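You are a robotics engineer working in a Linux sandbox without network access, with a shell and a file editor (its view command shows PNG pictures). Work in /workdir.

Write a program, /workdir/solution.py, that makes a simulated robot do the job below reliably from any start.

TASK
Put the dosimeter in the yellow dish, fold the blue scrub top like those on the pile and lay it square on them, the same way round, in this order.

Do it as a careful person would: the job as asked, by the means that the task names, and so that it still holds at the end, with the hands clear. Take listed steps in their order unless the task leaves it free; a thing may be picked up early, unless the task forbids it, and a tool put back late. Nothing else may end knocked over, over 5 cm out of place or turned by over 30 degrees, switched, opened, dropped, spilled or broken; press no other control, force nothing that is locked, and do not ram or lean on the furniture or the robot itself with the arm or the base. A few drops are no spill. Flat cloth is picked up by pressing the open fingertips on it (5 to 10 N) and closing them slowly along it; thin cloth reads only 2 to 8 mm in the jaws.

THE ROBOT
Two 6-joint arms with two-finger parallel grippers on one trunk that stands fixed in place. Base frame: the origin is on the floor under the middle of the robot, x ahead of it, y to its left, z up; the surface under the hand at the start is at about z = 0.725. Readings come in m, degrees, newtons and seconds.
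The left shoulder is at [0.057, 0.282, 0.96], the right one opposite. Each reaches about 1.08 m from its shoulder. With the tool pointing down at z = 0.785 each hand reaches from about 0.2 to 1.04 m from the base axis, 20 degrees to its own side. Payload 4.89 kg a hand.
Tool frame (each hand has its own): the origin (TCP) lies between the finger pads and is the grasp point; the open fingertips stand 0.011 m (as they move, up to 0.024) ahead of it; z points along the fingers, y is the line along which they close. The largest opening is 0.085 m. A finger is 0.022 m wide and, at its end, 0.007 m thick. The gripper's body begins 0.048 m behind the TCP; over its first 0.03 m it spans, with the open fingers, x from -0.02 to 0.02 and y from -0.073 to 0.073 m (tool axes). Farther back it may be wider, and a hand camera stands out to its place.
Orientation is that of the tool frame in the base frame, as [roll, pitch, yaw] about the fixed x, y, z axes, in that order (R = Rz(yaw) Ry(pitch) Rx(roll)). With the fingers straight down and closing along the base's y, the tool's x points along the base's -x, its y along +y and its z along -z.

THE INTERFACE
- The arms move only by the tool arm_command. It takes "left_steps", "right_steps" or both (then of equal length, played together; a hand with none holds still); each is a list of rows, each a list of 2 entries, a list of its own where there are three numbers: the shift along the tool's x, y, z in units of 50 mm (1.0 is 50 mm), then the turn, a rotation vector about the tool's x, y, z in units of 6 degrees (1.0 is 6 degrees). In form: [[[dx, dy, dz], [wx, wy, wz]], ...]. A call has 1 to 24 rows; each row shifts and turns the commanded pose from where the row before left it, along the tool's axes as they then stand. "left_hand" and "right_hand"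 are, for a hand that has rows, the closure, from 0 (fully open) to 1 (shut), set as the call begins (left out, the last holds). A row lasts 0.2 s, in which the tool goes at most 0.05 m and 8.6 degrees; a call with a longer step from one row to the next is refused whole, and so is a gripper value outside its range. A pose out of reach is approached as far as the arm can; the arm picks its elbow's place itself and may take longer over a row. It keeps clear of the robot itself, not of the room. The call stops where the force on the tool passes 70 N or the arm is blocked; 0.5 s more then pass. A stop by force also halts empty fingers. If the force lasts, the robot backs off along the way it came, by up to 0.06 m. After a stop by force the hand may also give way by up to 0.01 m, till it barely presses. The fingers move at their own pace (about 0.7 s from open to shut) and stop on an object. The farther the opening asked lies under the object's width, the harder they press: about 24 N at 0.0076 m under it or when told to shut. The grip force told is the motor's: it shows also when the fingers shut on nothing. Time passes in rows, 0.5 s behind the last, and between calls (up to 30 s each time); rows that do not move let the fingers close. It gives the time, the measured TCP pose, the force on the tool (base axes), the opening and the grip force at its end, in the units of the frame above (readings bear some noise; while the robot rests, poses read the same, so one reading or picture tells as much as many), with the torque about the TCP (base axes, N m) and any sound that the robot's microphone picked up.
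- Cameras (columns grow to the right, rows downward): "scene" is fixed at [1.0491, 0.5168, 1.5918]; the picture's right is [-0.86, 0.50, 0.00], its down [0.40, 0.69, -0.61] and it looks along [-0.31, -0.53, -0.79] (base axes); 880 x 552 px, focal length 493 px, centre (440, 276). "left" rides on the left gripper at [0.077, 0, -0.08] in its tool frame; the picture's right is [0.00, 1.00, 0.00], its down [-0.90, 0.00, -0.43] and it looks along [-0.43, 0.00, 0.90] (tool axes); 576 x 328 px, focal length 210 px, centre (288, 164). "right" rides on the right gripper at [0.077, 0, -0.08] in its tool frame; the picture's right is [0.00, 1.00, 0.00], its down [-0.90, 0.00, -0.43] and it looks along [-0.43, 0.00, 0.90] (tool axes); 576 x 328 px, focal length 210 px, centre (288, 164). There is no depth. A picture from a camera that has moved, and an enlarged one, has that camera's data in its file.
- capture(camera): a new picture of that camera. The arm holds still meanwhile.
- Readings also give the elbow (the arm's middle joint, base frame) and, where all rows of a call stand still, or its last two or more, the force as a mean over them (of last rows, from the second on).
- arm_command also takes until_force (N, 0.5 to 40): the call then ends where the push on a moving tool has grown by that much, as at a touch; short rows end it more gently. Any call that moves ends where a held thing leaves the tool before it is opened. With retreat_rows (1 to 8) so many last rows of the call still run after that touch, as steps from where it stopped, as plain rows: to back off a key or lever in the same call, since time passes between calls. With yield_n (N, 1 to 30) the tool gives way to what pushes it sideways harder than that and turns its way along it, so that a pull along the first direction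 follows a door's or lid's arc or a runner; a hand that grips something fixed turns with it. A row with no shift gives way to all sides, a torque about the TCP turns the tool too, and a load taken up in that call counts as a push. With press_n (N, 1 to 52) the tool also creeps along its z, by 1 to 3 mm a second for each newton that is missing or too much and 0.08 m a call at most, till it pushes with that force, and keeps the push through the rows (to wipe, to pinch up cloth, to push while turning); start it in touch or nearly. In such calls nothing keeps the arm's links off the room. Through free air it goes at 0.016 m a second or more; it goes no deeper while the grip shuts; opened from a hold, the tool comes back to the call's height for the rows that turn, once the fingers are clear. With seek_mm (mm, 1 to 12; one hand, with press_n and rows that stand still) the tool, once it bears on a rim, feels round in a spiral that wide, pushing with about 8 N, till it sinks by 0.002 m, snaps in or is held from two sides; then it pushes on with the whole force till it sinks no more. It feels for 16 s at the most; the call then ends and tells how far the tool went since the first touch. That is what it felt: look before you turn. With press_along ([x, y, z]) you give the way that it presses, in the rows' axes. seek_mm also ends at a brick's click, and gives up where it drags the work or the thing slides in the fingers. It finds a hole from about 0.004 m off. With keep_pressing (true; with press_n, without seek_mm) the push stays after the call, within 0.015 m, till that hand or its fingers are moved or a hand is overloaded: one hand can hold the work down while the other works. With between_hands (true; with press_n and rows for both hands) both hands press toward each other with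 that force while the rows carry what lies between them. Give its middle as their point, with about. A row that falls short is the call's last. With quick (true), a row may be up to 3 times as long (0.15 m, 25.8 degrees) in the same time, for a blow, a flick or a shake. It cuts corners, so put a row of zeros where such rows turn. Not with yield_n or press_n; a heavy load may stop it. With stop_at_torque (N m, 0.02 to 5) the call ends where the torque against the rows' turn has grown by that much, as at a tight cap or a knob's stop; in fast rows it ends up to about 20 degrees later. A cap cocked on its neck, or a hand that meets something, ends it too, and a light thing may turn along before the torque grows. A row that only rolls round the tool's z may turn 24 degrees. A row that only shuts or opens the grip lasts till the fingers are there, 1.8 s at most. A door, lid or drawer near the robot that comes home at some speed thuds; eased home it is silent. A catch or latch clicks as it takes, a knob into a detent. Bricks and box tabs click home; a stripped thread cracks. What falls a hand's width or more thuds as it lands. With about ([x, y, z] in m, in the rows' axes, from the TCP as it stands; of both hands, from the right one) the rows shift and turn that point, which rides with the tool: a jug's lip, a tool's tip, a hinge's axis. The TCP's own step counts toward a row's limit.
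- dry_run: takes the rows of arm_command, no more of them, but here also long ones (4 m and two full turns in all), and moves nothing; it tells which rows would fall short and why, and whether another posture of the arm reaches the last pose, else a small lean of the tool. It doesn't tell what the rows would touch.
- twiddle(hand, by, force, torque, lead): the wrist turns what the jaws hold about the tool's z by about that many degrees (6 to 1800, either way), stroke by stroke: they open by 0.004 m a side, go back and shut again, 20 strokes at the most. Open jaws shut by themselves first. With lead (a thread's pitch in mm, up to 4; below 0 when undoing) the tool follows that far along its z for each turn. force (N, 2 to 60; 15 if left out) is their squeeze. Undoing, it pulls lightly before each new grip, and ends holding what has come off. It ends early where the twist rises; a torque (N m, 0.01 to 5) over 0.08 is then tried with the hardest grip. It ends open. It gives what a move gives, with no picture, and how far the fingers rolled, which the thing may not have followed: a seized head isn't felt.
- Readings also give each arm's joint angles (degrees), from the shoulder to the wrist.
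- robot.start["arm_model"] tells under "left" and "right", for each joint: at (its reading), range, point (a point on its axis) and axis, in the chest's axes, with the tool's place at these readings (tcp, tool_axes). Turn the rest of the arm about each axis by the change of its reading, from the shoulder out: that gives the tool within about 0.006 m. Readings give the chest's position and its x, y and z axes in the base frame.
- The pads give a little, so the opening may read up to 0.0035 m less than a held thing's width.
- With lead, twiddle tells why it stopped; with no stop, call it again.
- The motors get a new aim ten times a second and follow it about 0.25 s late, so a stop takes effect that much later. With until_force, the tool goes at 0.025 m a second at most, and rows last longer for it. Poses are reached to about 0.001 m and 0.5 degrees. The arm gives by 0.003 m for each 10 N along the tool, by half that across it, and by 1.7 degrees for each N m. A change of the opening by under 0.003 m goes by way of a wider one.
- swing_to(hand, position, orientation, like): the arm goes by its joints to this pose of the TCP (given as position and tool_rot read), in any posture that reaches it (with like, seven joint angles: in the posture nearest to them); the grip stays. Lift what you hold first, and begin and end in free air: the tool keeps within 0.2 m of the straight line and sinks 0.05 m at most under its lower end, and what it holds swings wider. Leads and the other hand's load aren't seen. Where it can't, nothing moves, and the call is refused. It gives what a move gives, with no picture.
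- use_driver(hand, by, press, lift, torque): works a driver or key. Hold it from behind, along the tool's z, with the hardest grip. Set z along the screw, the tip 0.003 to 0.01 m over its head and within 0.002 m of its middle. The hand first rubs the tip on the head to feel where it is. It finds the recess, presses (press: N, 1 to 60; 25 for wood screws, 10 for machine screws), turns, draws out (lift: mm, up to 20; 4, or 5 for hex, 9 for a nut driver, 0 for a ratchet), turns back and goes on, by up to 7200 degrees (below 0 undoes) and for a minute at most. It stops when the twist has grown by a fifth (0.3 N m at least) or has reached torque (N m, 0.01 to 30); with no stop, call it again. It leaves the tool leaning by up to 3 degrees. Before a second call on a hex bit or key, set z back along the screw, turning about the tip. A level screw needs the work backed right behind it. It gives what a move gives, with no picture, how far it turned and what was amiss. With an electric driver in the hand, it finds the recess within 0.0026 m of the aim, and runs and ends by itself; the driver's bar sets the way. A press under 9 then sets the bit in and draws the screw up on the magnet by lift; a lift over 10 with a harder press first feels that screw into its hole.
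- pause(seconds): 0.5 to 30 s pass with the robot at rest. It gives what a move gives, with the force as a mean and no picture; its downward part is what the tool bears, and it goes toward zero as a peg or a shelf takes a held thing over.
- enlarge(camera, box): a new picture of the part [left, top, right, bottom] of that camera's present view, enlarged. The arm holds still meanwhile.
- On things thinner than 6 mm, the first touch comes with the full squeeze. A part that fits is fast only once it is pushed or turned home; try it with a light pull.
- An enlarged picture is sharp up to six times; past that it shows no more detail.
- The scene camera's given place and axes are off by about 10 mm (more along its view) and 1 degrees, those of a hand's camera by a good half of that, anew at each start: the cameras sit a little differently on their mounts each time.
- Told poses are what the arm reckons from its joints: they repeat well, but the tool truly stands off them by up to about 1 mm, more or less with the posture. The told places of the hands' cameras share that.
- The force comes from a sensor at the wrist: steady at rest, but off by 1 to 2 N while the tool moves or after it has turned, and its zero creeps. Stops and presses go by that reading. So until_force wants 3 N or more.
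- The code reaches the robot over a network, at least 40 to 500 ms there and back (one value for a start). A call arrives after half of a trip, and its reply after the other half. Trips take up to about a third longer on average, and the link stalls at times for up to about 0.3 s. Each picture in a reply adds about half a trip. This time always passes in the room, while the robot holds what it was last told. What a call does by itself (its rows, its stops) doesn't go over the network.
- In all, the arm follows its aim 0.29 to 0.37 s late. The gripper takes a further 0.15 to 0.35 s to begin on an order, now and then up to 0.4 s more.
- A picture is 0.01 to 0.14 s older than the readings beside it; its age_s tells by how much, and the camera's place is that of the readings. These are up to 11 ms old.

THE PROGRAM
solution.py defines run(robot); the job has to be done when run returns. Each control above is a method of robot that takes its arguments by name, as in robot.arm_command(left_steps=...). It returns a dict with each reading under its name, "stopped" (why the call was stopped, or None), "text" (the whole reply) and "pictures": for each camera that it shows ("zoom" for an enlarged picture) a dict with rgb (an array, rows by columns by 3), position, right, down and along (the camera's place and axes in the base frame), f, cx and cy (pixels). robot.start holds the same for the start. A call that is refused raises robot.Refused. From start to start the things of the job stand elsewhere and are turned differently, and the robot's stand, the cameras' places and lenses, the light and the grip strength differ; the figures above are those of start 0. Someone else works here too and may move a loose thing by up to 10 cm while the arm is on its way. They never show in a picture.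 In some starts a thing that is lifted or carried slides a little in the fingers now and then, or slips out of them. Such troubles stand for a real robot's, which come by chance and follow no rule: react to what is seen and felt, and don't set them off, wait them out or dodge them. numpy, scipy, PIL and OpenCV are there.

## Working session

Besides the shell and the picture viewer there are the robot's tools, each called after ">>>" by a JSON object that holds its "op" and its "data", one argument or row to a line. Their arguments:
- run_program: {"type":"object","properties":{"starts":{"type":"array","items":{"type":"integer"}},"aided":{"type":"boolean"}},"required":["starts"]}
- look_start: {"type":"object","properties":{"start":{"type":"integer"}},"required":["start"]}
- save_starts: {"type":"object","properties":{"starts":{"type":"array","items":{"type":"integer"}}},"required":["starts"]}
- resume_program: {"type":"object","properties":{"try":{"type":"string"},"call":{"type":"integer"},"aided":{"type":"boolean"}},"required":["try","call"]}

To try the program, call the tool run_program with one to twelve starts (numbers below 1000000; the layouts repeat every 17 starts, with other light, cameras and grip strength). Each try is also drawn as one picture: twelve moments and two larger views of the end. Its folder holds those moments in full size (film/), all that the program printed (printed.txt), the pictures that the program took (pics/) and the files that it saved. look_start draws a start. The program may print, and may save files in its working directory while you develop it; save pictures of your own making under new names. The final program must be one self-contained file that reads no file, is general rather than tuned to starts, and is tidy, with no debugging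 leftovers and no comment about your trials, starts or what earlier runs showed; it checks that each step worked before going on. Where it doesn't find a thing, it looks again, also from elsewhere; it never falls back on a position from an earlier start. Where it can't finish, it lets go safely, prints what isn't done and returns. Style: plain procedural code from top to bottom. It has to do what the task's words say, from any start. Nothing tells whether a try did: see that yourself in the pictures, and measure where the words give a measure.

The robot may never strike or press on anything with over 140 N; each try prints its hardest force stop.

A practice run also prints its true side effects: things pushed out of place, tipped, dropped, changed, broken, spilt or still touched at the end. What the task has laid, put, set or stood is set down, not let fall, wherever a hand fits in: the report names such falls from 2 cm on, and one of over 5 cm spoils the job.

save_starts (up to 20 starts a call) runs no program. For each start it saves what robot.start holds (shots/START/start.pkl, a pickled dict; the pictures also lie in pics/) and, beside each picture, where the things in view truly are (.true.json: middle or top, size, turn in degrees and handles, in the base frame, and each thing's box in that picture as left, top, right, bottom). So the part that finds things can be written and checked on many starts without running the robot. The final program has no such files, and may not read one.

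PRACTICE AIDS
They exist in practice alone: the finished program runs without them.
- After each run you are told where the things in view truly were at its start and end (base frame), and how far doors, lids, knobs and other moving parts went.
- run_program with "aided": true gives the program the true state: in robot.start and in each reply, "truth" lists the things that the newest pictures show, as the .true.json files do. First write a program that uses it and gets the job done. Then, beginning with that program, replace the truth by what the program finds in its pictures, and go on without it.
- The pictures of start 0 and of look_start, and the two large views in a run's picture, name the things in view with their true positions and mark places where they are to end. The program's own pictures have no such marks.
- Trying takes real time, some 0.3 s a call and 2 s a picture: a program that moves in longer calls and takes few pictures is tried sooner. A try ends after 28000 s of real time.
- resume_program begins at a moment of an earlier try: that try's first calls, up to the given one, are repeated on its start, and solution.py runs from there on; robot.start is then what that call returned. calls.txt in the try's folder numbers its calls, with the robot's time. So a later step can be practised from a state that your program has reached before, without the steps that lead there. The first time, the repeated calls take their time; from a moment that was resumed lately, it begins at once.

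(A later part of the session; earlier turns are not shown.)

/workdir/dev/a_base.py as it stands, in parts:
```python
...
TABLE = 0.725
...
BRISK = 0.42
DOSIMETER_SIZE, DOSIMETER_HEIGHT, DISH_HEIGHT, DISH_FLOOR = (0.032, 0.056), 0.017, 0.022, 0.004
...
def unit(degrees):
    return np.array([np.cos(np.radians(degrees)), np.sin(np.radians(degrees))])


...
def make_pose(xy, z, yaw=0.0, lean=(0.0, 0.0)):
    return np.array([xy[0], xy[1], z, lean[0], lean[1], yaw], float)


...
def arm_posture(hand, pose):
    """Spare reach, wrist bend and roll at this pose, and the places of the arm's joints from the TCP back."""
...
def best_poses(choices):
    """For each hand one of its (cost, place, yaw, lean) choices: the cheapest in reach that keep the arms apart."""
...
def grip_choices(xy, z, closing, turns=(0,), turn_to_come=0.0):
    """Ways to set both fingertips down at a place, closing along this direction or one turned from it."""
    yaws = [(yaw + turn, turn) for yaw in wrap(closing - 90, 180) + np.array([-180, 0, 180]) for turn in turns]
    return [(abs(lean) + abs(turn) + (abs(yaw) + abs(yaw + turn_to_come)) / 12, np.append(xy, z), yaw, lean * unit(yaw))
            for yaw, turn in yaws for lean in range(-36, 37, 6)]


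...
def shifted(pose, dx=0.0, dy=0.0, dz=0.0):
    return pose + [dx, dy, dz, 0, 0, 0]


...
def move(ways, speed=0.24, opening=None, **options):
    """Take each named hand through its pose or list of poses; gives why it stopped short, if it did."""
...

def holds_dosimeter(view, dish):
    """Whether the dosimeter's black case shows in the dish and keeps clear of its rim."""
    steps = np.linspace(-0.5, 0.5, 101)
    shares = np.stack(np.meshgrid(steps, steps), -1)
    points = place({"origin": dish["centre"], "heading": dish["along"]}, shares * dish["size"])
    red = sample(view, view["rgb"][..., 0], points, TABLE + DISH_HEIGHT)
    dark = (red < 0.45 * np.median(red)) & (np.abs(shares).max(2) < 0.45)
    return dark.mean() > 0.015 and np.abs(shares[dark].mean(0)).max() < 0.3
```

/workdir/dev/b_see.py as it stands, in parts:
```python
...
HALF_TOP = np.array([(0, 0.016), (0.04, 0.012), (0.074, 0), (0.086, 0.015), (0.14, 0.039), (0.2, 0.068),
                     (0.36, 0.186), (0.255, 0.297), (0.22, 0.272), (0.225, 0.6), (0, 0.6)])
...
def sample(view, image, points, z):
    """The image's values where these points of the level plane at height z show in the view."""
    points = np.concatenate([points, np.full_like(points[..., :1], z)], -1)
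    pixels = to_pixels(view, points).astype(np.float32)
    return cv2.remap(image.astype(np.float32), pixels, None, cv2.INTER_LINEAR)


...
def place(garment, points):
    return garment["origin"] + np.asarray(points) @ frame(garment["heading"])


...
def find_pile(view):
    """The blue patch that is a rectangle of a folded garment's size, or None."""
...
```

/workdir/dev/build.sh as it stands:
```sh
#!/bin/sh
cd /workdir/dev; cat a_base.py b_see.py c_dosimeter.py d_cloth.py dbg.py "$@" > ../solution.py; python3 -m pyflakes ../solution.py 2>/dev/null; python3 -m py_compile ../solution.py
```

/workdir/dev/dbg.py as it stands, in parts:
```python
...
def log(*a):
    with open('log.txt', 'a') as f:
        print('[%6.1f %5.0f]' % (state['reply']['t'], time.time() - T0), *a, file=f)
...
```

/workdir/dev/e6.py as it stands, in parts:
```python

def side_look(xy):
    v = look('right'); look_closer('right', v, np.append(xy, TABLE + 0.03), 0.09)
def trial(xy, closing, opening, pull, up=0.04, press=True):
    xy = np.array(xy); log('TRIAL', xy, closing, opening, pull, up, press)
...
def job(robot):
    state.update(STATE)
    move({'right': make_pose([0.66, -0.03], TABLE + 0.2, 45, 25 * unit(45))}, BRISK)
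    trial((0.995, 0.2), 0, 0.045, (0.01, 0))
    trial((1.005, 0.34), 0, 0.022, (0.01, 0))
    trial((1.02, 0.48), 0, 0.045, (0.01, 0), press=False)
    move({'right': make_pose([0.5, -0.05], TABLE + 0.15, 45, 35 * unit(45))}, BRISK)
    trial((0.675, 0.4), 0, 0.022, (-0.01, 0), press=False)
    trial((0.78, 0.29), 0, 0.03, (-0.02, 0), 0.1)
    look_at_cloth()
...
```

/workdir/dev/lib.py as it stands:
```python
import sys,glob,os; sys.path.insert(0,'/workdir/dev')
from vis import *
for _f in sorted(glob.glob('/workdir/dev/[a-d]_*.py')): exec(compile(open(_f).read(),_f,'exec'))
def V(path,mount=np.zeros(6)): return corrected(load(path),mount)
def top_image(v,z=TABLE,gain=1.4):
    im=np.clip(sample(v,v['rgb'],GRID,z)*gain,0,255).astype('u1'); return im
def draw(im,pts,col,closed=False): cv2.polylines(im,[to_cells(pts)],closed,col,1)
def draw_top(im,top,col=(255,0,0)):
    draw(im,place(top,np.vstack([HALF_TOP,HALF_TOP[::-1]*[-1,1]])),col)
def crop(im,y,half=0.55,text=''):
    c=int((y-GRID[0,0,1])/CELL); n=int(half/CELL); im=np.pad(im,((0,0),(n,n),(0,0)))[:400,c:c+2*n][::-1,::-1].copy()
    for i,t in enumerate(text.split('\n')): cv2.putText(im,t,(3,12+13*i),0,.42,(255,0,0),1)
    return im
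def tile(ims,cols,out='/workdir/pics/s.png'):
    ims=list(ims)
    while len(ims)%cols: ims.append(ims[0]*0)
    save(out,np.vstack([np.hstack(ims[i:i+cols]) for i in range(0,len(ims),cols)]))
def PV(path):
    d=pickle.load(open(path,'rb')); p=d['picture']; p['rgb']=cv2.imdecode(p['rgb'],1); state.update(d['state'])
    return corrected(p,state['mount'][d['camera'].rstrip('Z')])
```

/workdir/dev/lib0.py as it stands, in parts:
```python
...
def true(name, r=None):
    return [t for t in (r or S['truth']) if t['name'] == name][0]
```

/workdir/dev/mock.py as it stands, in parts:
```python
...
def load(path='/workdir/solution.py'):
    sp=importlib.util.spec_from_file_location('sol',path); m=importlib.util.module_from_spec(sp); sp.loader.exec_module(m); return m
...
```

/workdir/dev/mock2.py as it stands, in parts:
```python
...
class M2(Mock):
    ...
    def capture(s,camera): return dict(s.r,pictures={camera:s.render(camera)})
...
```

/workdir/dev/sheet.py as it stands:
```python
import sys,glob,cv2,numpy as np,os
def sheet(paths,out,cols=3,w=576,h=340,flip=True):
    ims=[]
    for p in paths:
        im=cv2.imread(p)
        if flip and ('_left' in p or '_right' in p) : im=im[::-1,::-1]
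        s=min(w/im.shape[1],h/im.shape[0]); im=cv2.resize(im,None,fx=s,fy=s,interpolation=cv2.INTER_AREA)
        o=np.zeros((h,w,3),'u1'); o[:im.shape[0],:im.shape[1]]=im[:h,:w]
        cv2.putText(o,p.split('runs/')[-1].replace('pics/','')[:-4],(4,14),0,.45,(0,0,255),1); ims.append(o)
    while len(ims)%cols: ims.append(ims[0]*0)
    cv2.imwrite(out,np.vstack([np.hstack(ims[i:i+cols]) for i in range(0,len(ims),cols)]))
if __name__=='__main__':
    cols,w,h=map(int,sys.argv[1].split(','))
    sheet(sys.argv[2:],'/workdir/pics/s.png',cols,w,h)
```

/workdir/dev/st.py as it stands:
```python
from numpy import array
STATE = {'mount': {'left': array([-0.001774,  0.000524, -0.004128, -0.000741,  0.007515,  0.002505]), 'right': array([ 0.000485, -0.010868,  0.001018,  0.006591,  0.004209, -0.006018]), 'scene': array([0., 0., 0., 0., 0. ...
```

>>> {"op": "resume_program", "data": {
  "try": "005_start5",
  "call": 115,
  "aided": true
}}

```text
start 5: the program ran to its end; ended at 182 s after 1 calls; force stops 0; side effects: none; picture: runs/006_start5/film.png
truly, at the start (base frame, m): dosimeter middle [0.744, 0.053, 0.733], turned 151.0 degrees; dosimeter dish top [0.778, -0.438, 0.729], turned -76.0 degrees; blue scrub top middle [0.879, 0.447, 0.764], its own corners (two of the hem, then the upper outer ends) [[0.747, 0.452, 0.727], [0.829, 0.452, 0.727], [0.887, 0.378, 0.726], [0.767, 0.54, 0.726]], the middle of its top edge [0.998, 0.474, 0.727], 14% lying open; yellow dish middle [0.778, -0.438, 0.736], turned -76.0 degrees; folded blue scrub top middle [0.927, -0.194, 0.754], turned -92.0 degrees; folded blue scrub top middle [0.932, -0.193, 0.734], turned -95.0 degrees
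truly, at the end (base frame, m): dosimeter middle [0.778, -0.437, 0.737], turned 115.0 degrees; dosimeter dish top [0.778, -0.438, 0.729], turned -76.0 degrees; blue scrub top middle [0.902, 0.342, 0.733], its own corners (two of the hem, then the upper outer ends) [[0.724, 0.286, 0.727], [1.033, 0.02, 0.741], [0.629, 0.183, 0.733], [1.008, 0.672, 0.746]], the middle of its top edge [0.755, 0.533, 0.727], 54% lying open; folded blue scrub top middle [0.927, -0.194, 0.754], turned -92.0 degrees; folded blue scrub top middle [0.932, -0.193, 0.734], turned -95.0 degrees
': grip_choices(xy, TABLE, closing)})['left']
           ~~~~~~~~~~^^^^^^^^^^^^^^^^^^^^^^^^^^^^^^^^^^^^^^^^^^^^
  File "solution.py", line 128, in best_poses
    raise OutOfReach(f"the {hand} hand cannot reach {np.round(point, 2)}")
<run_path>.OutOfReach: the left hand cannot reach [1.   0.2  0.72]
```

```bash
cd /workdir; ls runs | tail -3; cat runs/006*/log.txt | cut -c1-220
```

```text
005_start5
005_start8
006_start5
[ 181.5  1006] call116 6r 2.1s r [0.661, -0.03, 0.924, 18, 18, 45] F[-0.7, -0.3, 1.0] g0.0848 {'quick': True} 
[ 181.5  1006] TRIAL [0.995 0.2  ] 0 0.045 (0.01, 0) 0.04 True
[ 181.5  1006] Traceback (most recent call last):
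  File "solution.py", line 929, in run
    job(robot)
    ~~~^^^^^^^
  File "solution.py", line 919, in job
    trial((0.995, 0.2), 0, 0.045, (0.01, 0))
    ~~~~~^^^^^^^^^^^^^^^^^^^^^^^^^^^^^^^^^^^
  File "solution.py", line 906, in trial
    grip = best_poses({'left': grip_choices(xy, TABLE, closing)})['left']
           ~~~~~~~~~~^^^^^^^^^^^^^^^^^^^^^^^^^^^^^^^^^^^^^^^^^^^^
  File "solution.py", line 128, in best_poses
    raise OutOfReach(f"the {hand} hand cannot reach {np.round(point, 2)}")
<run_path>.OutOfReach: the left hand cannot reach [1.   0.2  0.72]
```

```bash
cd /workdir; python3 - <<'E'
s=open('dev/e6.py').read()
s=s.replace("trial((0.995, 0.2), 0,","trial((0.995, 0.2), 80,").replace("trial((1.005, 0.34), 0,","trial((1.005, 0.34), 60,").replace("trial((1.02, 0.48), 0,","trial((1.015, 0.48), 55,")
open('dev/e6.py','w').write(s)
E
dev/build.sh st.py e6.py; python3 - <<'E'
exec(open('/workdir/dev/lib.py').read())
for xy,c in [((0.995,0.2),80),((1.005,.34),60),((1.015,.48),55)]:
    g=best_poses({'left': grip_choices(np.array(xy), TABLE, c)})['left']; print(g, arm_posture('left',shifted(g,.02))['spare'])
E
```

```text
[  0.99049543   0.20079428   0.74880628  11.81769304  -2.08377813
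 -10.        ] -0.0006292038161604951
[  1.00103875   0.34228703   0.74880628  10.39230485  -6.
 -30.        ] 0.006331253156887984
[  1.0094311    0.48389939   0.74932243  14.7447368  -10.32437585
 -35.        ] 0.010339539572484124
```

>>> {"op": "resume_program", "data": {
  "try": "005_start5",
  "call": 115,
  "aided": true
}}

```text
start 5: the program ran to its end; ended at 255 s after 62 calls; force stops 0; side effects: none; picture: runs/007_start5/film.png
truly, at the start (base frame, m): dosimeter middle [0.744, 0.053, 0.733], turned 151.0 degrees; dosimeter dish top [0.778, -0.438, 0.729], turned -76.0 degrees; blue scrub top middle [0.879, 0.447, 0.764], its own corners (two of the hem, then the upper outer ends) [[0.747, 0.452, 0.727], [0.829, 0.452, 0.727], [0.887, 0.378, 0.726], [0.767, 0.54, 0.726]], the middle of its top edge [0.998, 0.474, 0.727], 14% lying open; yellow dish middle [0.778, -0.438, 0.736], turned -76.0 degrees; folded blue scrub top middle [0.927, -0.194, 0.754], turned -92.0 degrees; folded blue scrub top middle [0.932, -0.193, 0.734], turned -95.0 degrees
truly, at the end (base frame, m): dosimeter middle [0.778, -0.437, 0.737], turned 115.0 degrees; dosimeter dish top [0.778, -0.438, 0.729], turned -76.0 degrees; blue scrub top middle [0.913, 0.344, 0.735], its own corners (two of the hem, then the upper outer ends) [[0.75, 0.302, 0.727], [1.045, 0.032, 0.74], [0.701, 0.201, 0.732], [1.048, 0.646, 0.74]], the middle of its top edge [0.775, 0.523, 0.727], 48% lying open
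```

```bash
cd /workdir; ls runs | tail -3; cat runs/007*/log.txt | cut -c1-220; python3 dev/sheet.py 4,576,328 runs/007*/pics/1[1-9]*zoom.png
```

```text
005_start8
006_start5
007_start5
[ 181.5     3] call116 6r 2.1s r [0.661, -0.03, 0.924, 18, 18, 45] F[-0.7, -0.3, 1.0] g0.0848 {'quick': True} 
[ 181.5     3] TRIAL [0.995 0.2  ] 80 0.045 (0.01, 0) 0.04 True
[ 185.6    17] call117 17r 4.1s l [0.992, 0.202, 0.752, 12, -2, -10] F[0.8, 0.3, 6.1] g0.0452  
[ 191.7    90] call118 3r 6.1s l [0.992, 0.202, 0.754, 12, -2, -10] F[0.6, 0.9, 7.7] g0.0060 {'press_n': 7} 
[ 192.8   103] call119 2r 1.1s l [1.0, 0.201, 0.785, 12, -2, -10] F[0.7, 0.3, 0.0] g0.0060  
[ 192.8   104] pic120 right ([[0.73, 0.28, 0.727], [1.036, 0.034, 0.741], [0.635, 0.178, 0.733], [1.021, 0.658, 0.74]], [0.76, 0.523, 0.727], 0.53, 0.783)
[ 192.8   107] pic121 rightZ
[ 194.1   118] call122 2r 1.3s l [1.009, 0.201, 0.756, 12, -2, -10] F[-0.4, 0.7, 2.2] g0.0060  
[ 195.6   132] call123 1r 1.5s l [1.009, 0.201, 0.755, 12, -2, -10] F[0.8, 0.0, 1.5] g0.0300  
[ 197.7   140] call124 3r 2.1s l [0.982, 0.208, 0.884, 12, -2, -10] F[0.6, 0.6, 0.6] g0.0300  
[ 197.7   141] pic125 right ([[0.734, 0.277, 0.727], [1.04, 0.025, 0.74], [0.64, 0.173, 0.733], [1.021, 0.659, 0.74]], [0.76, 0.52, 0.727], 0.54, 0.771)
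[ 197.7   142] pic126 rightZ
[ 197.7   144] pic127 left ([[0.734, 0.277, 0.727], [1.04, 0.025, 0.74], [0.64, 0.173, 0.733], [1.021, 0.659, 0.74]], [0.76, 0.52, 0.727], 0.54, 0.771)
[ 197.7   144] TRIAL [1.005 0.34 ] 60 0.022 (0.01, 0) 0.04 True
[ 200.6   152] call128 9r 2.9s l [1.001, 0.342, 0.754, 10, -6, -30] F[0.1, -0.3, 7.9] g0.0220  
[ 203.1   178] call129 3r 2.5s l [1.001, 0.342, 0.754, 10, -6, -30] F[-0.1, 0.2, 6.9] g0.0015 {'press_n': 7} 
[ 205.0   199] call130 2r 1.9s l [1.01, 0.343, 0.785, 10, -6, -30] F[1.0, 0.1, 0.2] g0.0015  
[ 205.0   201] pic131 right ([[0.734, 0.277, 0.727], [1.04, 0.025, 0.74], [0.64, 0.173, 0.733], [1.021, 0.659, 0.74]], [0.76, 0.521, 0.727], 0.54, 0.772)
[ 205.0   203] pic132 rightZ
[ 206.3   213] call133 2r 1.3s l [1.021, 0.342, 0.756, 10, -6, -30] F[0.8, -0.1, 2.1] g0.0015  
[ 207.8   226] call134 1r 1.5s l [1.021, 0.342, 0.756, 10, -6, -30] F[1.3, -0.3, 0.8] g0.0304  
[ 210.0   235] call135 3r 2.2s l [0.991, 0.344, 0.885, 10, -6, -30] F[1.3, 0.2, 0.0] g0.0304  
[ 210.0   236] pic136 right ([[0.735, 0.277, 0.727], [1.04, 0.025, 0.74], [0.643, 0.173, 0.736], [1.021, 0.659, 0.74]], [0.763, 0.519, 0.727], 0.54, 0.772)
[ 210.0   237] pic137 rightZ
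[ 210.0   238] pic138 left ([[0.735, 0.277, 0.727], [1.04, 0.025, 0.74], [0.643, 0.173, 0.736], [1.021, 0.659, 0.74]], [0.763, 0.519, 0.727], 0.54, 0.772)
[ 210.0   238] TRIAL [1.015 0.48 ] 55 0.045 (0.01, 0) 0.04 False
[ 212.7   247] call139 8r 2.7s l [1.01, 0.484, 0.753, 15, -10, -35] F[0.6, 0.0, 7.0] g0.0456  
[ 214.9   274] call140 1r 2.2s l [1.01, 0.483, 0.755, 15, -10, -35] F[1.9, -0.1, 12.5] g0.0060  
[ 215.8   289] call141 1r 0.9s l [1.01, 0.483, 0.754, 15, -10, -35] F[1.3, -0.1, 13.4] g0.0060  
[ 217.7   314] call142 2r 1.9s l [1.018, 0.484, 0.782, 14, -10, -35] F[1.1, 0.3, -0.3] g0.0056  
[ 217.7   316] pic143 right ([[0.741, 0.296, 0.727], [1.044, 0.03, 0.741], [0.649, 0.189, 0.736], [1.045, 0.639, 0.739]], [0.783, 0.539, 0.727], 0.53, 0.777)
[ 217.7   318] pic144 rightZ
[ 219.1   330] call145 2r 1.4s l [1.03, 0.484, 0.757, 15, -10, -35] F[0.4, 0.5, 3.7] g0.0056  
[ 220.6   349] call146 1r 1.5s l [1.03, 0.484, 0.755, 15, -10, -35] F[1.7, 0.3, 1.4] g0.0295  
[ 221.8   361] call147 3r 1.2s l [0.999, 0.483, 0.885, 15, -10, -35] F[1.6, 0.6, 0.4] g0.0295  
[ 221.8   362] pic148 right ([[0.744, 0.303, 0.727], [1.044, 0.03, 0.741], [0.649, 0.2, 0.736], [1.048, 0.646, 0.74]], [0.791, 0.545, 0.727], 0.53, 0.772)
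[ 221.8   363] pic149 rightZ
[ 221.8   364] pic150 left ([[0.744, 0.303, 0.727], [1.044, 0.03, 0.741], [0.649, 0.2, 0.736], [1.048, 0.646, 0.74]], [0.791, 0.545, 0.727], 0.53, 0.772)
[ 224.5   366] call151 3r 2.7s r [0.501, -0.051, 0.874, 25, 25, 45] F[-1.4, 0.0, 1.1] g0.0848 {'quick': True} 
[ 224.5   366] TRIAL [0.675 0.4  ] 0 0.022 (-0.01, 0) 0.04 False
[ 228.2   376] call152 15r 3.7s l [0.675, 0.401, 0.75, 0, 0, -90] F[2.4, -0.7, 5.3] g0.0216  
[ 229.6   392] call153 1r 1.4s l [0.677, 0.4, 0.75, 0, 0, -90] F[5.7, -0.9, 11.5] g0.0000  
[ 230.5   398] call154 1r 0.9s l [0.677, 0.4, 0.75, 0, 0, -90] F[5.7, -1.0, 11.4] g0.0000  
[ 231.6   405] call155 2r 1.1s l [0.663, 0.4, 0.781, 0, 0, -90] F[3.0, -0.7, -1.9] g0.0000  
[ 231.6   406] pic156 right ([[0.744, 0.303, 0.727], [1.044, 0.03, 0.741], [0.649, 0.199, 0.736], [1.048, 0.646, 0.74]], [0.788, 0.545, 0.727], 0.54, 0.772)
[ 231.6   407] pic157 rightZ
[ 232.9   409] call158 2r 1.3s l [0.655, 0.399, 0.754, 0, 0, -90] F[3.3, -1.0, -1.3] g0.0000  
[ 234.4   412] call159 1r 1.5s l [0.655, 0.399, 0.754, 0, 0, -90] F[3.5, -0.5, -1.3] g0.0300  
[ 235.7   414] call160 3r 1.3s l [0.624, 0.402, 0.883, 0, 0, -90] F[3.8, -0.5, -2.1] g0.0300  
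[ 235.7   415] pic161 right ([[0.744, 0.303, 0.727], [1.044, 0.03, 0.741], [0.649, 0.199, 0.736], [1.048, 0.646, 0.74]], [0.788, 0.545, 0.727], 0.54, 0.772)
[ 235.7   415] pic162 rightZ
[ 235.7   416] pic163 left ([[0.744, 0.303, 0.727], [1.044, 0.03, 0.741], [0.649, 0.199, 0.736], [1.048, 0.646, 0.74]], [0.788, 0.545, 0.727], 0.54, 0.772)
[ 235.7   416] TRIAL [0.78 0.29] 0 0.03 (-0.02, 0) 0.1 True
[ 238.6   423] call164 9r 2.9s l [0.78, 0.289, 0.753, 0, 0, -90] F[2.0, -0.2, 9.4] g0.0300  
[ 244.7   479] call165 3r 6.1s l [0.781, 0.289, 0.753, 0, 0, -90] F[3.4, -1.0, 6.7] g0.0028 {'press_n': 7} 
[ 246.2   494] call166 4r 1.5s l [0.76, 0.291, 0.843, 0, 0, -90] F[3.7, -1.0, -2.0] g0.0024  
[ 246.2   496] pic167 right ([[0.751, 0.302, 0.727], [1.045, 0.032, 0.74], [0.702, 0.206, 0.731], [1.048, 0.646, 0.74]], [0.776, 0.518, 0.728], 0.47, 0.828)
[ 246.2   497] pic168 rightZ
[ 247.9   509] call169 4r 1.7s l [0.74, 0.29, 0.755, 0, 0, -90] F[4.3, -0.3, 6.7] g0.0024  
[ 250.3   528] call170 1r 2.4s l [0.74, 0.29, 0.757, 0, 0, -90] F[3.4, -1.0, 0.2] g0.0304  
[ 251.6   535] call171 3r 1.3s l [0.71, 0.296, 0.884, 0, 0, -90] F[3.0, -0.6, -1.3] g0.0304  
[ 251.6   536] pic172 right ([[0.75, 0.302, 0.727], [1.045, 0.032, 0.74], [0.701, 0.201, 0.732], [1.048, 0.646, 0.74]], [0.775, 0.523, 0.727], 0.48, 0.771)
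[ 251.6   536] pic173 rightZ
[ 251.6   537] pic174 left ([[0.75, 0.302, 0.727], [1.045, 0.032, 0.74], [0.701, 0.201, 0.732], [1.048, 0.646, 0.74]], [0.775, 0.523, 0.727], 0.48, 0.771)
[ 251.6   537] >> look_at_cloth
[ 254.1   539] call175 7r 2.5s l [0.632, 0.372, 1.265, 9, 0, 0] F[0.8, 0.8, 0.6] g0.0853 r [0.42, -0.42, 1.084, 0, 1, 0] F[0.5, 0.1, -1.1] g0.0848 {'quick': True} 
[ 254.1   539] pic176 left ([[0.75, 0.302, 0.727], [1.045, 0.032, 0.74], [0.701, 0.201, 0.732], [1.048, 0.646, 0.74]], [0.775, 0.523, 0.727], 0.48, 0.771)
[ 254.1   540] pic177 leftZ
[ 254.1   540] << look_at_cloth ['..', {'origin': array([0.764, 0.531]), 'heading': 130.913, 'score': 0.53, 'clear': [0.188, 0.234], 'contrast': 0.00196085, 'face': -1}]
```

View /workdir/pics/s.png

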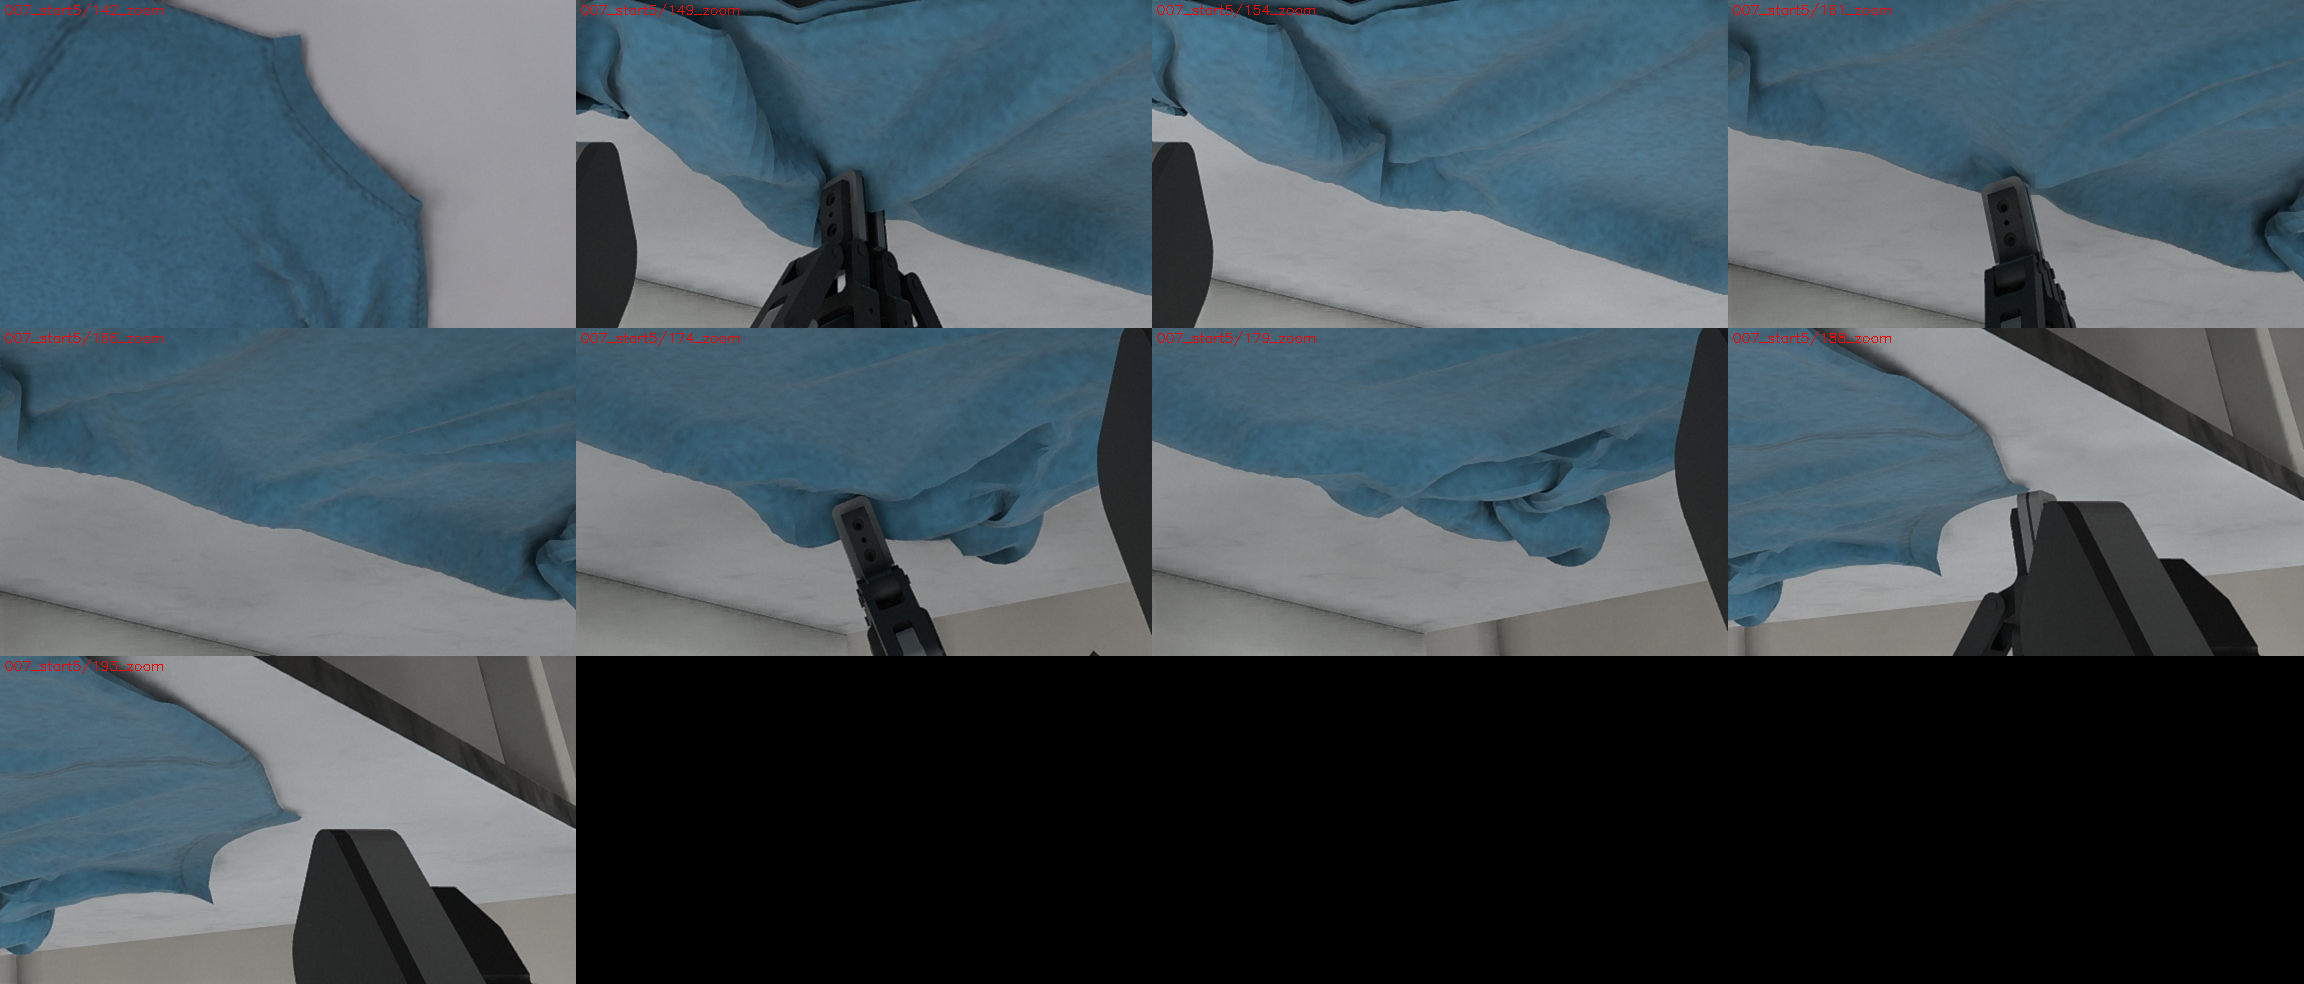

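```bash
cd /workdir; python3 - <<'E'
s=open('dev/e6.py').read()
a=s.index("    move({'right': make_pose([0.66"); b=s.index("def run")
s=s[:a]+'''    move({'right': make_pose([0.5, 0.05], TABLE + 0.25, 45, 25 * unit(45))}, BRISK)
    trial((0.775, 0.287), 0, 0.045 if robot.capture(camera='left').get('truth') else 0.06, (-0.0, 0), 0.12)
'''+s[b:]
s=s.replace("TABLE + 0.03), 0.09)","TABLE + 0.03), 0.12)").replace("    side_look(xy)\n    move({'left': shifted(grip, *(np","    side_look(xy)\n    return\n    move({'left': shifted(grip, *(np")
open('dev/e6.py','w').write(s)
E
dev/build.sh st.py e6.py
```

```text
(no output)
```

>>> {"op": "resume_program", "data": {
  "try": "005_start5",
  "call": 115,
  "aided": true
}}

```text
start 5: the program ran to its end; ended at 194 s after 7 calls; force stops 0; side effects: scrub top is still touched; picture: runs/008_start5/film.png
truly, at the start (base frame, m): dosimeter middle [0.744, 0.053, 0.733], turned 151.0 degrees; dosimeter dish top [0.778, -0.438, 0.729], turned -76.0 degrees; blue scrub top middle [0.879, 0.447, 0.764], its own corners (two of the hem, then the upper outer ends) [[0.747, 0.452, 0.727], [0.829, 0.452, 0.727], [0.887, 0.378, 0.726], [0.767, 0.54, 0.726]], the middle of its top edge [0.998, 0.474, 0.727], 14% lying open; yellow dish middle [0.778, -0.438, 0.736], turned -76.0 degrees; folded blue scrub top middle [0.927, -0.194, 0.754], turned -92.0 degrees; folded blue scrub top middle [0.932, -0.193, 0.734], turned -95.0 degrees
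truly, at the end (base frame, m): dosimeter middle [0.778, -0.437, 0.737], turned 115.0 degrees; dosimeter dish top [0.778, -0.438, 0.729], turned -76.0 degrees; blue scrub top middle [0.882, 0.335, 0.751], its own corners (two of the hem, then the upper outer ends) [[0.757, 0.263, 0.799], [1.0, 0.024, 0.741], [0.721, 0.204, 0.727], [1.016, 0.655, 0.742]], the middle of its top edge [0.73, 0.477, 0.728], 43% lying open
```

>>> {"op": "resume_program", "data": {
  "try": "005_start5",
  "call": 115,
  "aided": false
}}

```text
start 5: the program ran to its end; ended at 192 s after 7 calls; force stops 0; side effects: scrub top is still touched; picture: runs/009_start5/film.png
truly, at the start (base frame, m): dosimeter middle [0.744, 0.053, 0.733], turned 151.0 degrees; dosimeter dish top [0.778, -0.438, 0.729], turned -76.0 degrees; blue scrub top middle [0.879, 0.447, 0.764], its own corners (two of the hem, then the upper outer ends) [[0.747, 0.452, 0.727], [0.829, 0.452, 0.727], [0.887, 0.378, 0.726], [0.767, 0.54, 0.726]], the middle of its top edge [0.998, 0.474, 0.727], 14% lying open; yellow dish middle [0.778, -0.438, 0.736], turned -76.0 degrees; folded blue scrub top middle [0.927, -0.194, 0.754], turned -92.0 degrees; folded blue scrub top middle [0.932, -0.193, 0.734], turned -95.0 degrees
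truly, at the end (base frame, m): dosimeter middle [0.778, -0.437, 0.737], turned 115.0 degrees; dosimeter dish top [0.778, -0.438, 0.729], turned -76.0 degrees; blue scrub top middle [0.877, 0.335, 0.753], its own corners (two of the hem, then the upper outer ends) [[0.771, 0.262, 0.814], [0.992, 0.025, 0.741], [0.716, 0.208, 0.727], [1.016, 0.649, 0.741]], the middle of its top edge [0.722, 0.485, 0.728], 43% lying open
```

```bash
cd /workdir; ls -l --time-style=full-iso runs/00[89]*/log.txt; cat runs/00[89]*/log.txt | cut -c1-220
```

```text
-rw-r--r-- 1 agent agent 655 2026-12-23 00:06:44.169332318 +0000 runs/008_start5/log.txt
-rw-r--r-- 1 agent agent 527 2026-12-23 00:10:21.629322553 +0000 runs/009_start5/log.txt
[ 181.5     4] call116 6r 2.1s r [0.501, 0.05, 0.975, 17, 17, 45] F[-0.4, 0.0, 1.0] g0.0848 {'quick': True} 
[ 181.5     5] TRIAL [0.775 0.287] 0 0.045 (-0.0, 0) 0.12 True
[ 185.9    17] call117 18r 4.4s l [0.777, 0.288, 0.751, 0, 0, -90] F[2.2, -0.8, 6.3] g0.0452  
[ 192.0    79] call118 3r 6.1s l [0.777, 0.288, 0.753, 0, 0, -90] F[3.3, -1.9, 7.1] g0.0043 {'press_n': 7} 
[ 193.7    91] call119 5r 1.7s l [0.775, 0.286, 0.864, 0, 0, -90] F[3.1, -0.7, -2.3] g0.0041  
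[ 193.7    93] pic120 right ([[0.757, 0.263, 0.799], [1.0, 0.024, 0.741], [0.721, 0.204, 0.727], [1.016, 0.655, 0.742]], [0.73, 0.477, 0.728], 0.43, 0.855)
[ 193.7    94] pic121 rightZ
[ 181.5     3] call116 6r 2.1s r [0.501, 0.05, 0.975, 18, 18, 45] F[-0.7, -0.2, 1.1] g0.0848 {'quick': True} 
[ 181.5     4] TRIAL [0.775 0.287] 0 0.06 (-0.0, 0) 0.12 True
[ 185.9    13] call117 18r 4.4s l [0.776, 0.288, 0.749, 0, 0, -90] F[3.3, -0.9, 1.3] g0.0601  
[ 190.0    57] call118 3r 4.1s l [0.777, 0.288, 0.753, 0, 0, -90] F[3.9, -0.9, 7.3] g0.0043 {'press_n': 7} 
[ 191.7    73] call119 5r 1.7s l [0.775, 0.286, 0.863, 0, 0, -90] F[3.5, -1.2, -2.4] g0.0041  
[ 191.7    75] pic120 right
[ 191.7    78] pic121 rightZ
```

```bash
cd /workdir; cat > /tmp/v.py <<'E'
exec(open('/workdir/dev/lib.py').read())
import re
from numpy import array,float32
ims=[]
for d in sorted(glob.glob('runs/005*')):
    txt=open(d+'/log.txt').read()
    for m in list(re.finditer(r'pic(\d+) right *\n[^\n]*>> holds_dosimeter [^\n]*?(\{.centre[^\n]*)\n[^\n]*<< holds_dosimeter (\w+)',txt))[:3]:
        v=PV(d+'/v%03d_right.pkl'%int(m[1])); dish=eval(m[2])
        s=np.linspace(-.6,.6,260); P=place({'origin':dish['centre'],'heading':dish['along']},np.stack(np.meshgrid(s,s),-1)*dish['size'])
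        im=sample(v,v['rgb'],P,TABLE+DISH_HEIGHT).astype('u1'); cv2.putText(im,d[-7:]+' '+m[3],(3,12),0,.4,(255,0,0)); ims.append(im)
tile(ims,5)
E
python3 /tmp/v.py
```

```text
(no output)
```

View /workdir/pics/s.png

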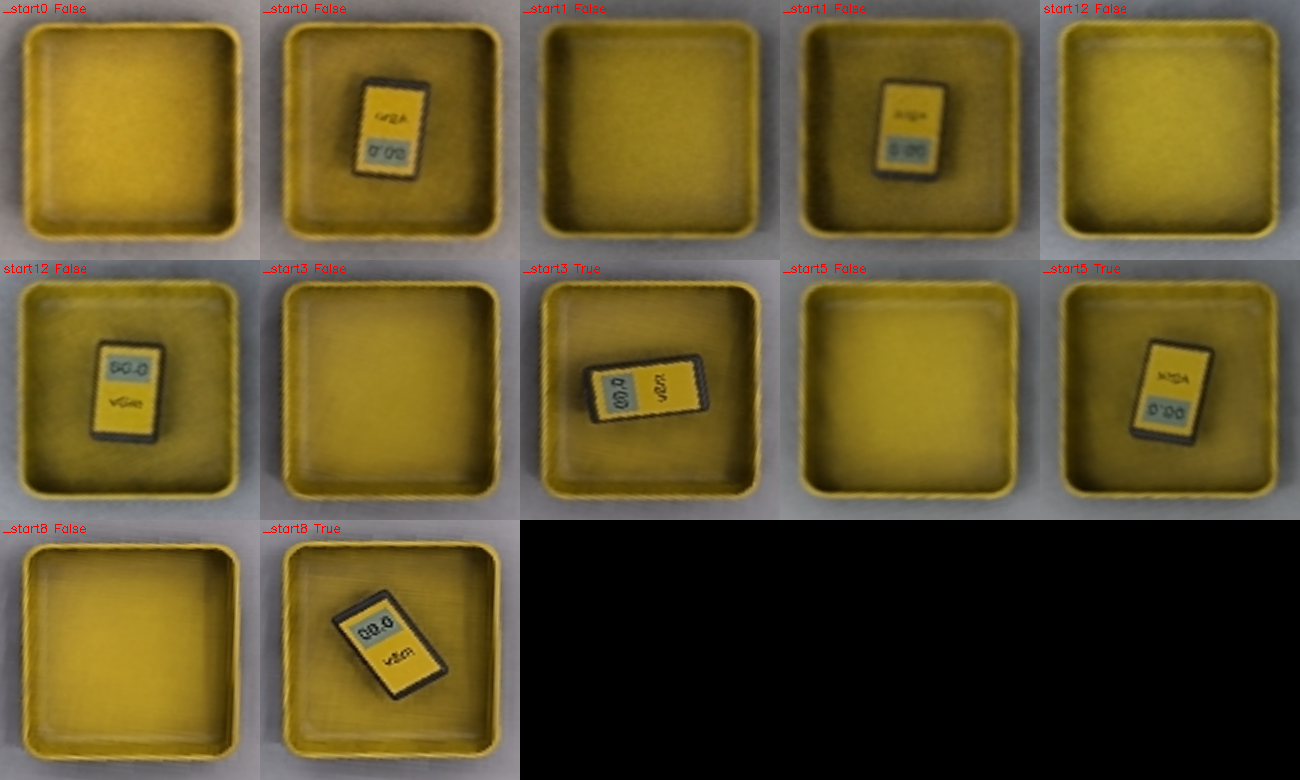

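```bash
cd /workdir; python3 - <<'E'
s=open('dev/a_base.py').read()
a=s.index('\n\ndef holds_dosimeter')
s=s[:a]+'''
def holds_dosimeter(view, dish):
    """Whether the dosimeter's case and display, which are not yellow, show in the dish and clear of its rim."""
    steps = np.linspace(-0.43, 0.43, 87)
    shares = np.stack(np.meshgrid(steps, steps), -1)
    points = place({"origin": dish["centre"], "heading": dish["along"]}, shares * dish["size"])
    red, _, blue = sample(view, view["rgb"], points, TABLE + DISH_HEIGHT).transpose(2, 0, 1)
    yellowness = (red - blue) / (red + blue + 1)
    dull = (yellowness < 0.45 * np.median(yellowness)) & (red < 1.1 * np.median(red))
    return dull.mean() > 0.015 and np.abs(shares[dull].mean(0)).max() < 0.3
'''
open('dev/a_base.py','w').write(s)
E
cat > /tmp/v.py <<'E'
exec(open('/workdir/dev/lib.py').read())
import re
from numpy import array,float32
ims=[]
for d in sorted(glob.glob('runs/005*')):
    txt=open(d+'/log.txt').read()
    for m in list(re.finditer(r'pic(\d+) right *\n[^\n]*>> holds_dosimeter [^\n]*?(\{.centre[^\n]*)\n[^\n]*<< holds_dosimeter (\w+)',txt))[:3]:
        view=v=PV(d+'/v%03d_right.pkl'%int(m[1])); dish=eval(m[2])
        steps = np.linspace(-0.43, 0.43, 87); shares = np.stack(np.meshgrid(steps, steps), -1)
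        points = place({"origin": dish["centre"], "heading": dish["along"]}, shares * dish["size"])
        red, _, blue = sample(view, view["rgb"], points, TABLE + DISH_HEIGHT).transpose(2, 0, 1)
        y = (red - blue) / (red + blue + 1)
        print(d,holds_dosimeter(v,dish),((y < 0.45 * np.median(y)) & (red < 1.1 * np.median(red))).mean())
    ms=list(re.finditer(r'pic(\d+) right *\n[^\n]*>> find_pile',txt))
    if len(ms)>1:
        v=PV(d+'/v%03d_right.pkl'%int(ms[-1][1])); n=int(d.split('start')[1])
        tr=[t for t in json.load(open('shots/%d/pics/000_scene.true.json'%n))['things'] if 'folded' in t['name']]
        print(tr, v['position'], find_pile(v))
        t=tr[0]; c=np.array(t.get('centre',t.get('middle'))[:2]); f={'origin':c,'heading':t.get('yaw',t.get('turn',0))+90}
        s=np.arange(-.23,.23,.0007); P=place(f,np.stack(np.meshgrid(-s,s),-1))
        im=np.clip(sample(v,v['rgb'],P,TABLE+.037)*1.5,0,255).astype('u1'); px=lambda a:int((a+.23)/.0007)
        cv2.rectangle(im,(px(-.143),px(-.186)),(px(.143),px(.186)),(255,0,0),1)
        T=np.vstack([HALF_TOP,HALF_TOP[::-1]*[-1,1]]); cv2.polylines(im,[np.array([[px(u),px(w-.186)] for u,w in T])],False,(255,255,0),1)
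        ims.append(im)
tile(ims,3)
E
python3 /tmp/v.py
```

```text
runs/005_start0 False 0.0
runs/005_start0 True 0.03170828378913991
runs/005_start1 False 0.0
runs/005_start1 True 0.03342581582771832
runs/005_start12 False 0.0
runs/005_start12 True 0.0364645263575109
runs/005_start3 False 0.0
runs/005_start3 True 0.04082441537851764
[{'name': 'folded blue scrub top', 'centre': [0.82, -0.289, 0.754], 'size': [0.286, 0.372, 0.02], 'yaw': -92.0, 'tilt': 0, 'foot_top_z': [0.745, 0.764], 'box': [179, 203, 405, 345]}, {'name': 'folded blue scrub top', 'centre': [0.825, -0.288, 0.734], 'size': [0.286, 0.372, 0.02], 'yaw': -94.0, 'tilt': 0, 'foot_top_z': [0.721, 0.747], 'box': [202, 279, 409, 353]}] [ 0.70870517 -0.28370724  1.26873114] {'origin': array([ 0.99261782, -0.29310543]), 'heading': np.float64(-1.244797397905827), 'width': np.float64(0.27339384904874986), 'length': np.float64(0.3552882592071438)}
runs/005_start5 False 0.0
runs/005_start5 True 0.03752146915048223
[{'name': 'folded blue scrub top', 'centre': [0.927, -0.194, 0.754], 'size': [0.286, 0.372, 0.02], 'yaw': -92.0, 'tilt': 0, 'foot_top_z': [0.745, 0.764], 'box': [337, 337, 607, 552]}, {'name': 'folded blue scrub top', 'centre': [0.932, -0.193, 0.734], 'size': [0.286, 0.372, 0.02], 'yaw': -95.0, 'tilt': 0, 'foot_top_z': [0.721, 0.747], 'box': [344, 340, 591, 552]}] [ 0.72830341 -0.22151933  1.23854905] {'origin': array([ 1.09619144, -0.20283716]), 'heading': np.float64(-3.0853793734807273), 'width': np.float64(0.27208276903971873), 'length': np.float64(0.3553586503728382)}
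runs/005_start8 False 0.0
runs/005_start8 True 0.039239001189060645
[{'name': 'folded blue scrub top', 'centre': [0.793, -0.143, 0.754], 'size': [0.286, 0.372, 0.02], 'yaw': -89.0, 'tilt': 0, 'foot_top_z': [0.745, 0.764], 'box': [375, 295, 614, 479]}, {'name': 'folded blue scrub top', 'centre': [0.798, -0.138, 0.734], 'size': [0.286, 0.372, 0.02], 'yaw': -91.0, 'tilt': 0, 'foot_top_z': [0.721, 0.747], 'box': [373, 361, 610, 482]}] [ 0.66115204 -0.13580717  1.25491367] {'origin': array([ 0.96236281, -0.14707943]), 'heading': np.float64(-3.191378058078104), 'width': np.float64(0.2712367513051712), 'length': np.float64(0.3543872230051402)}
```

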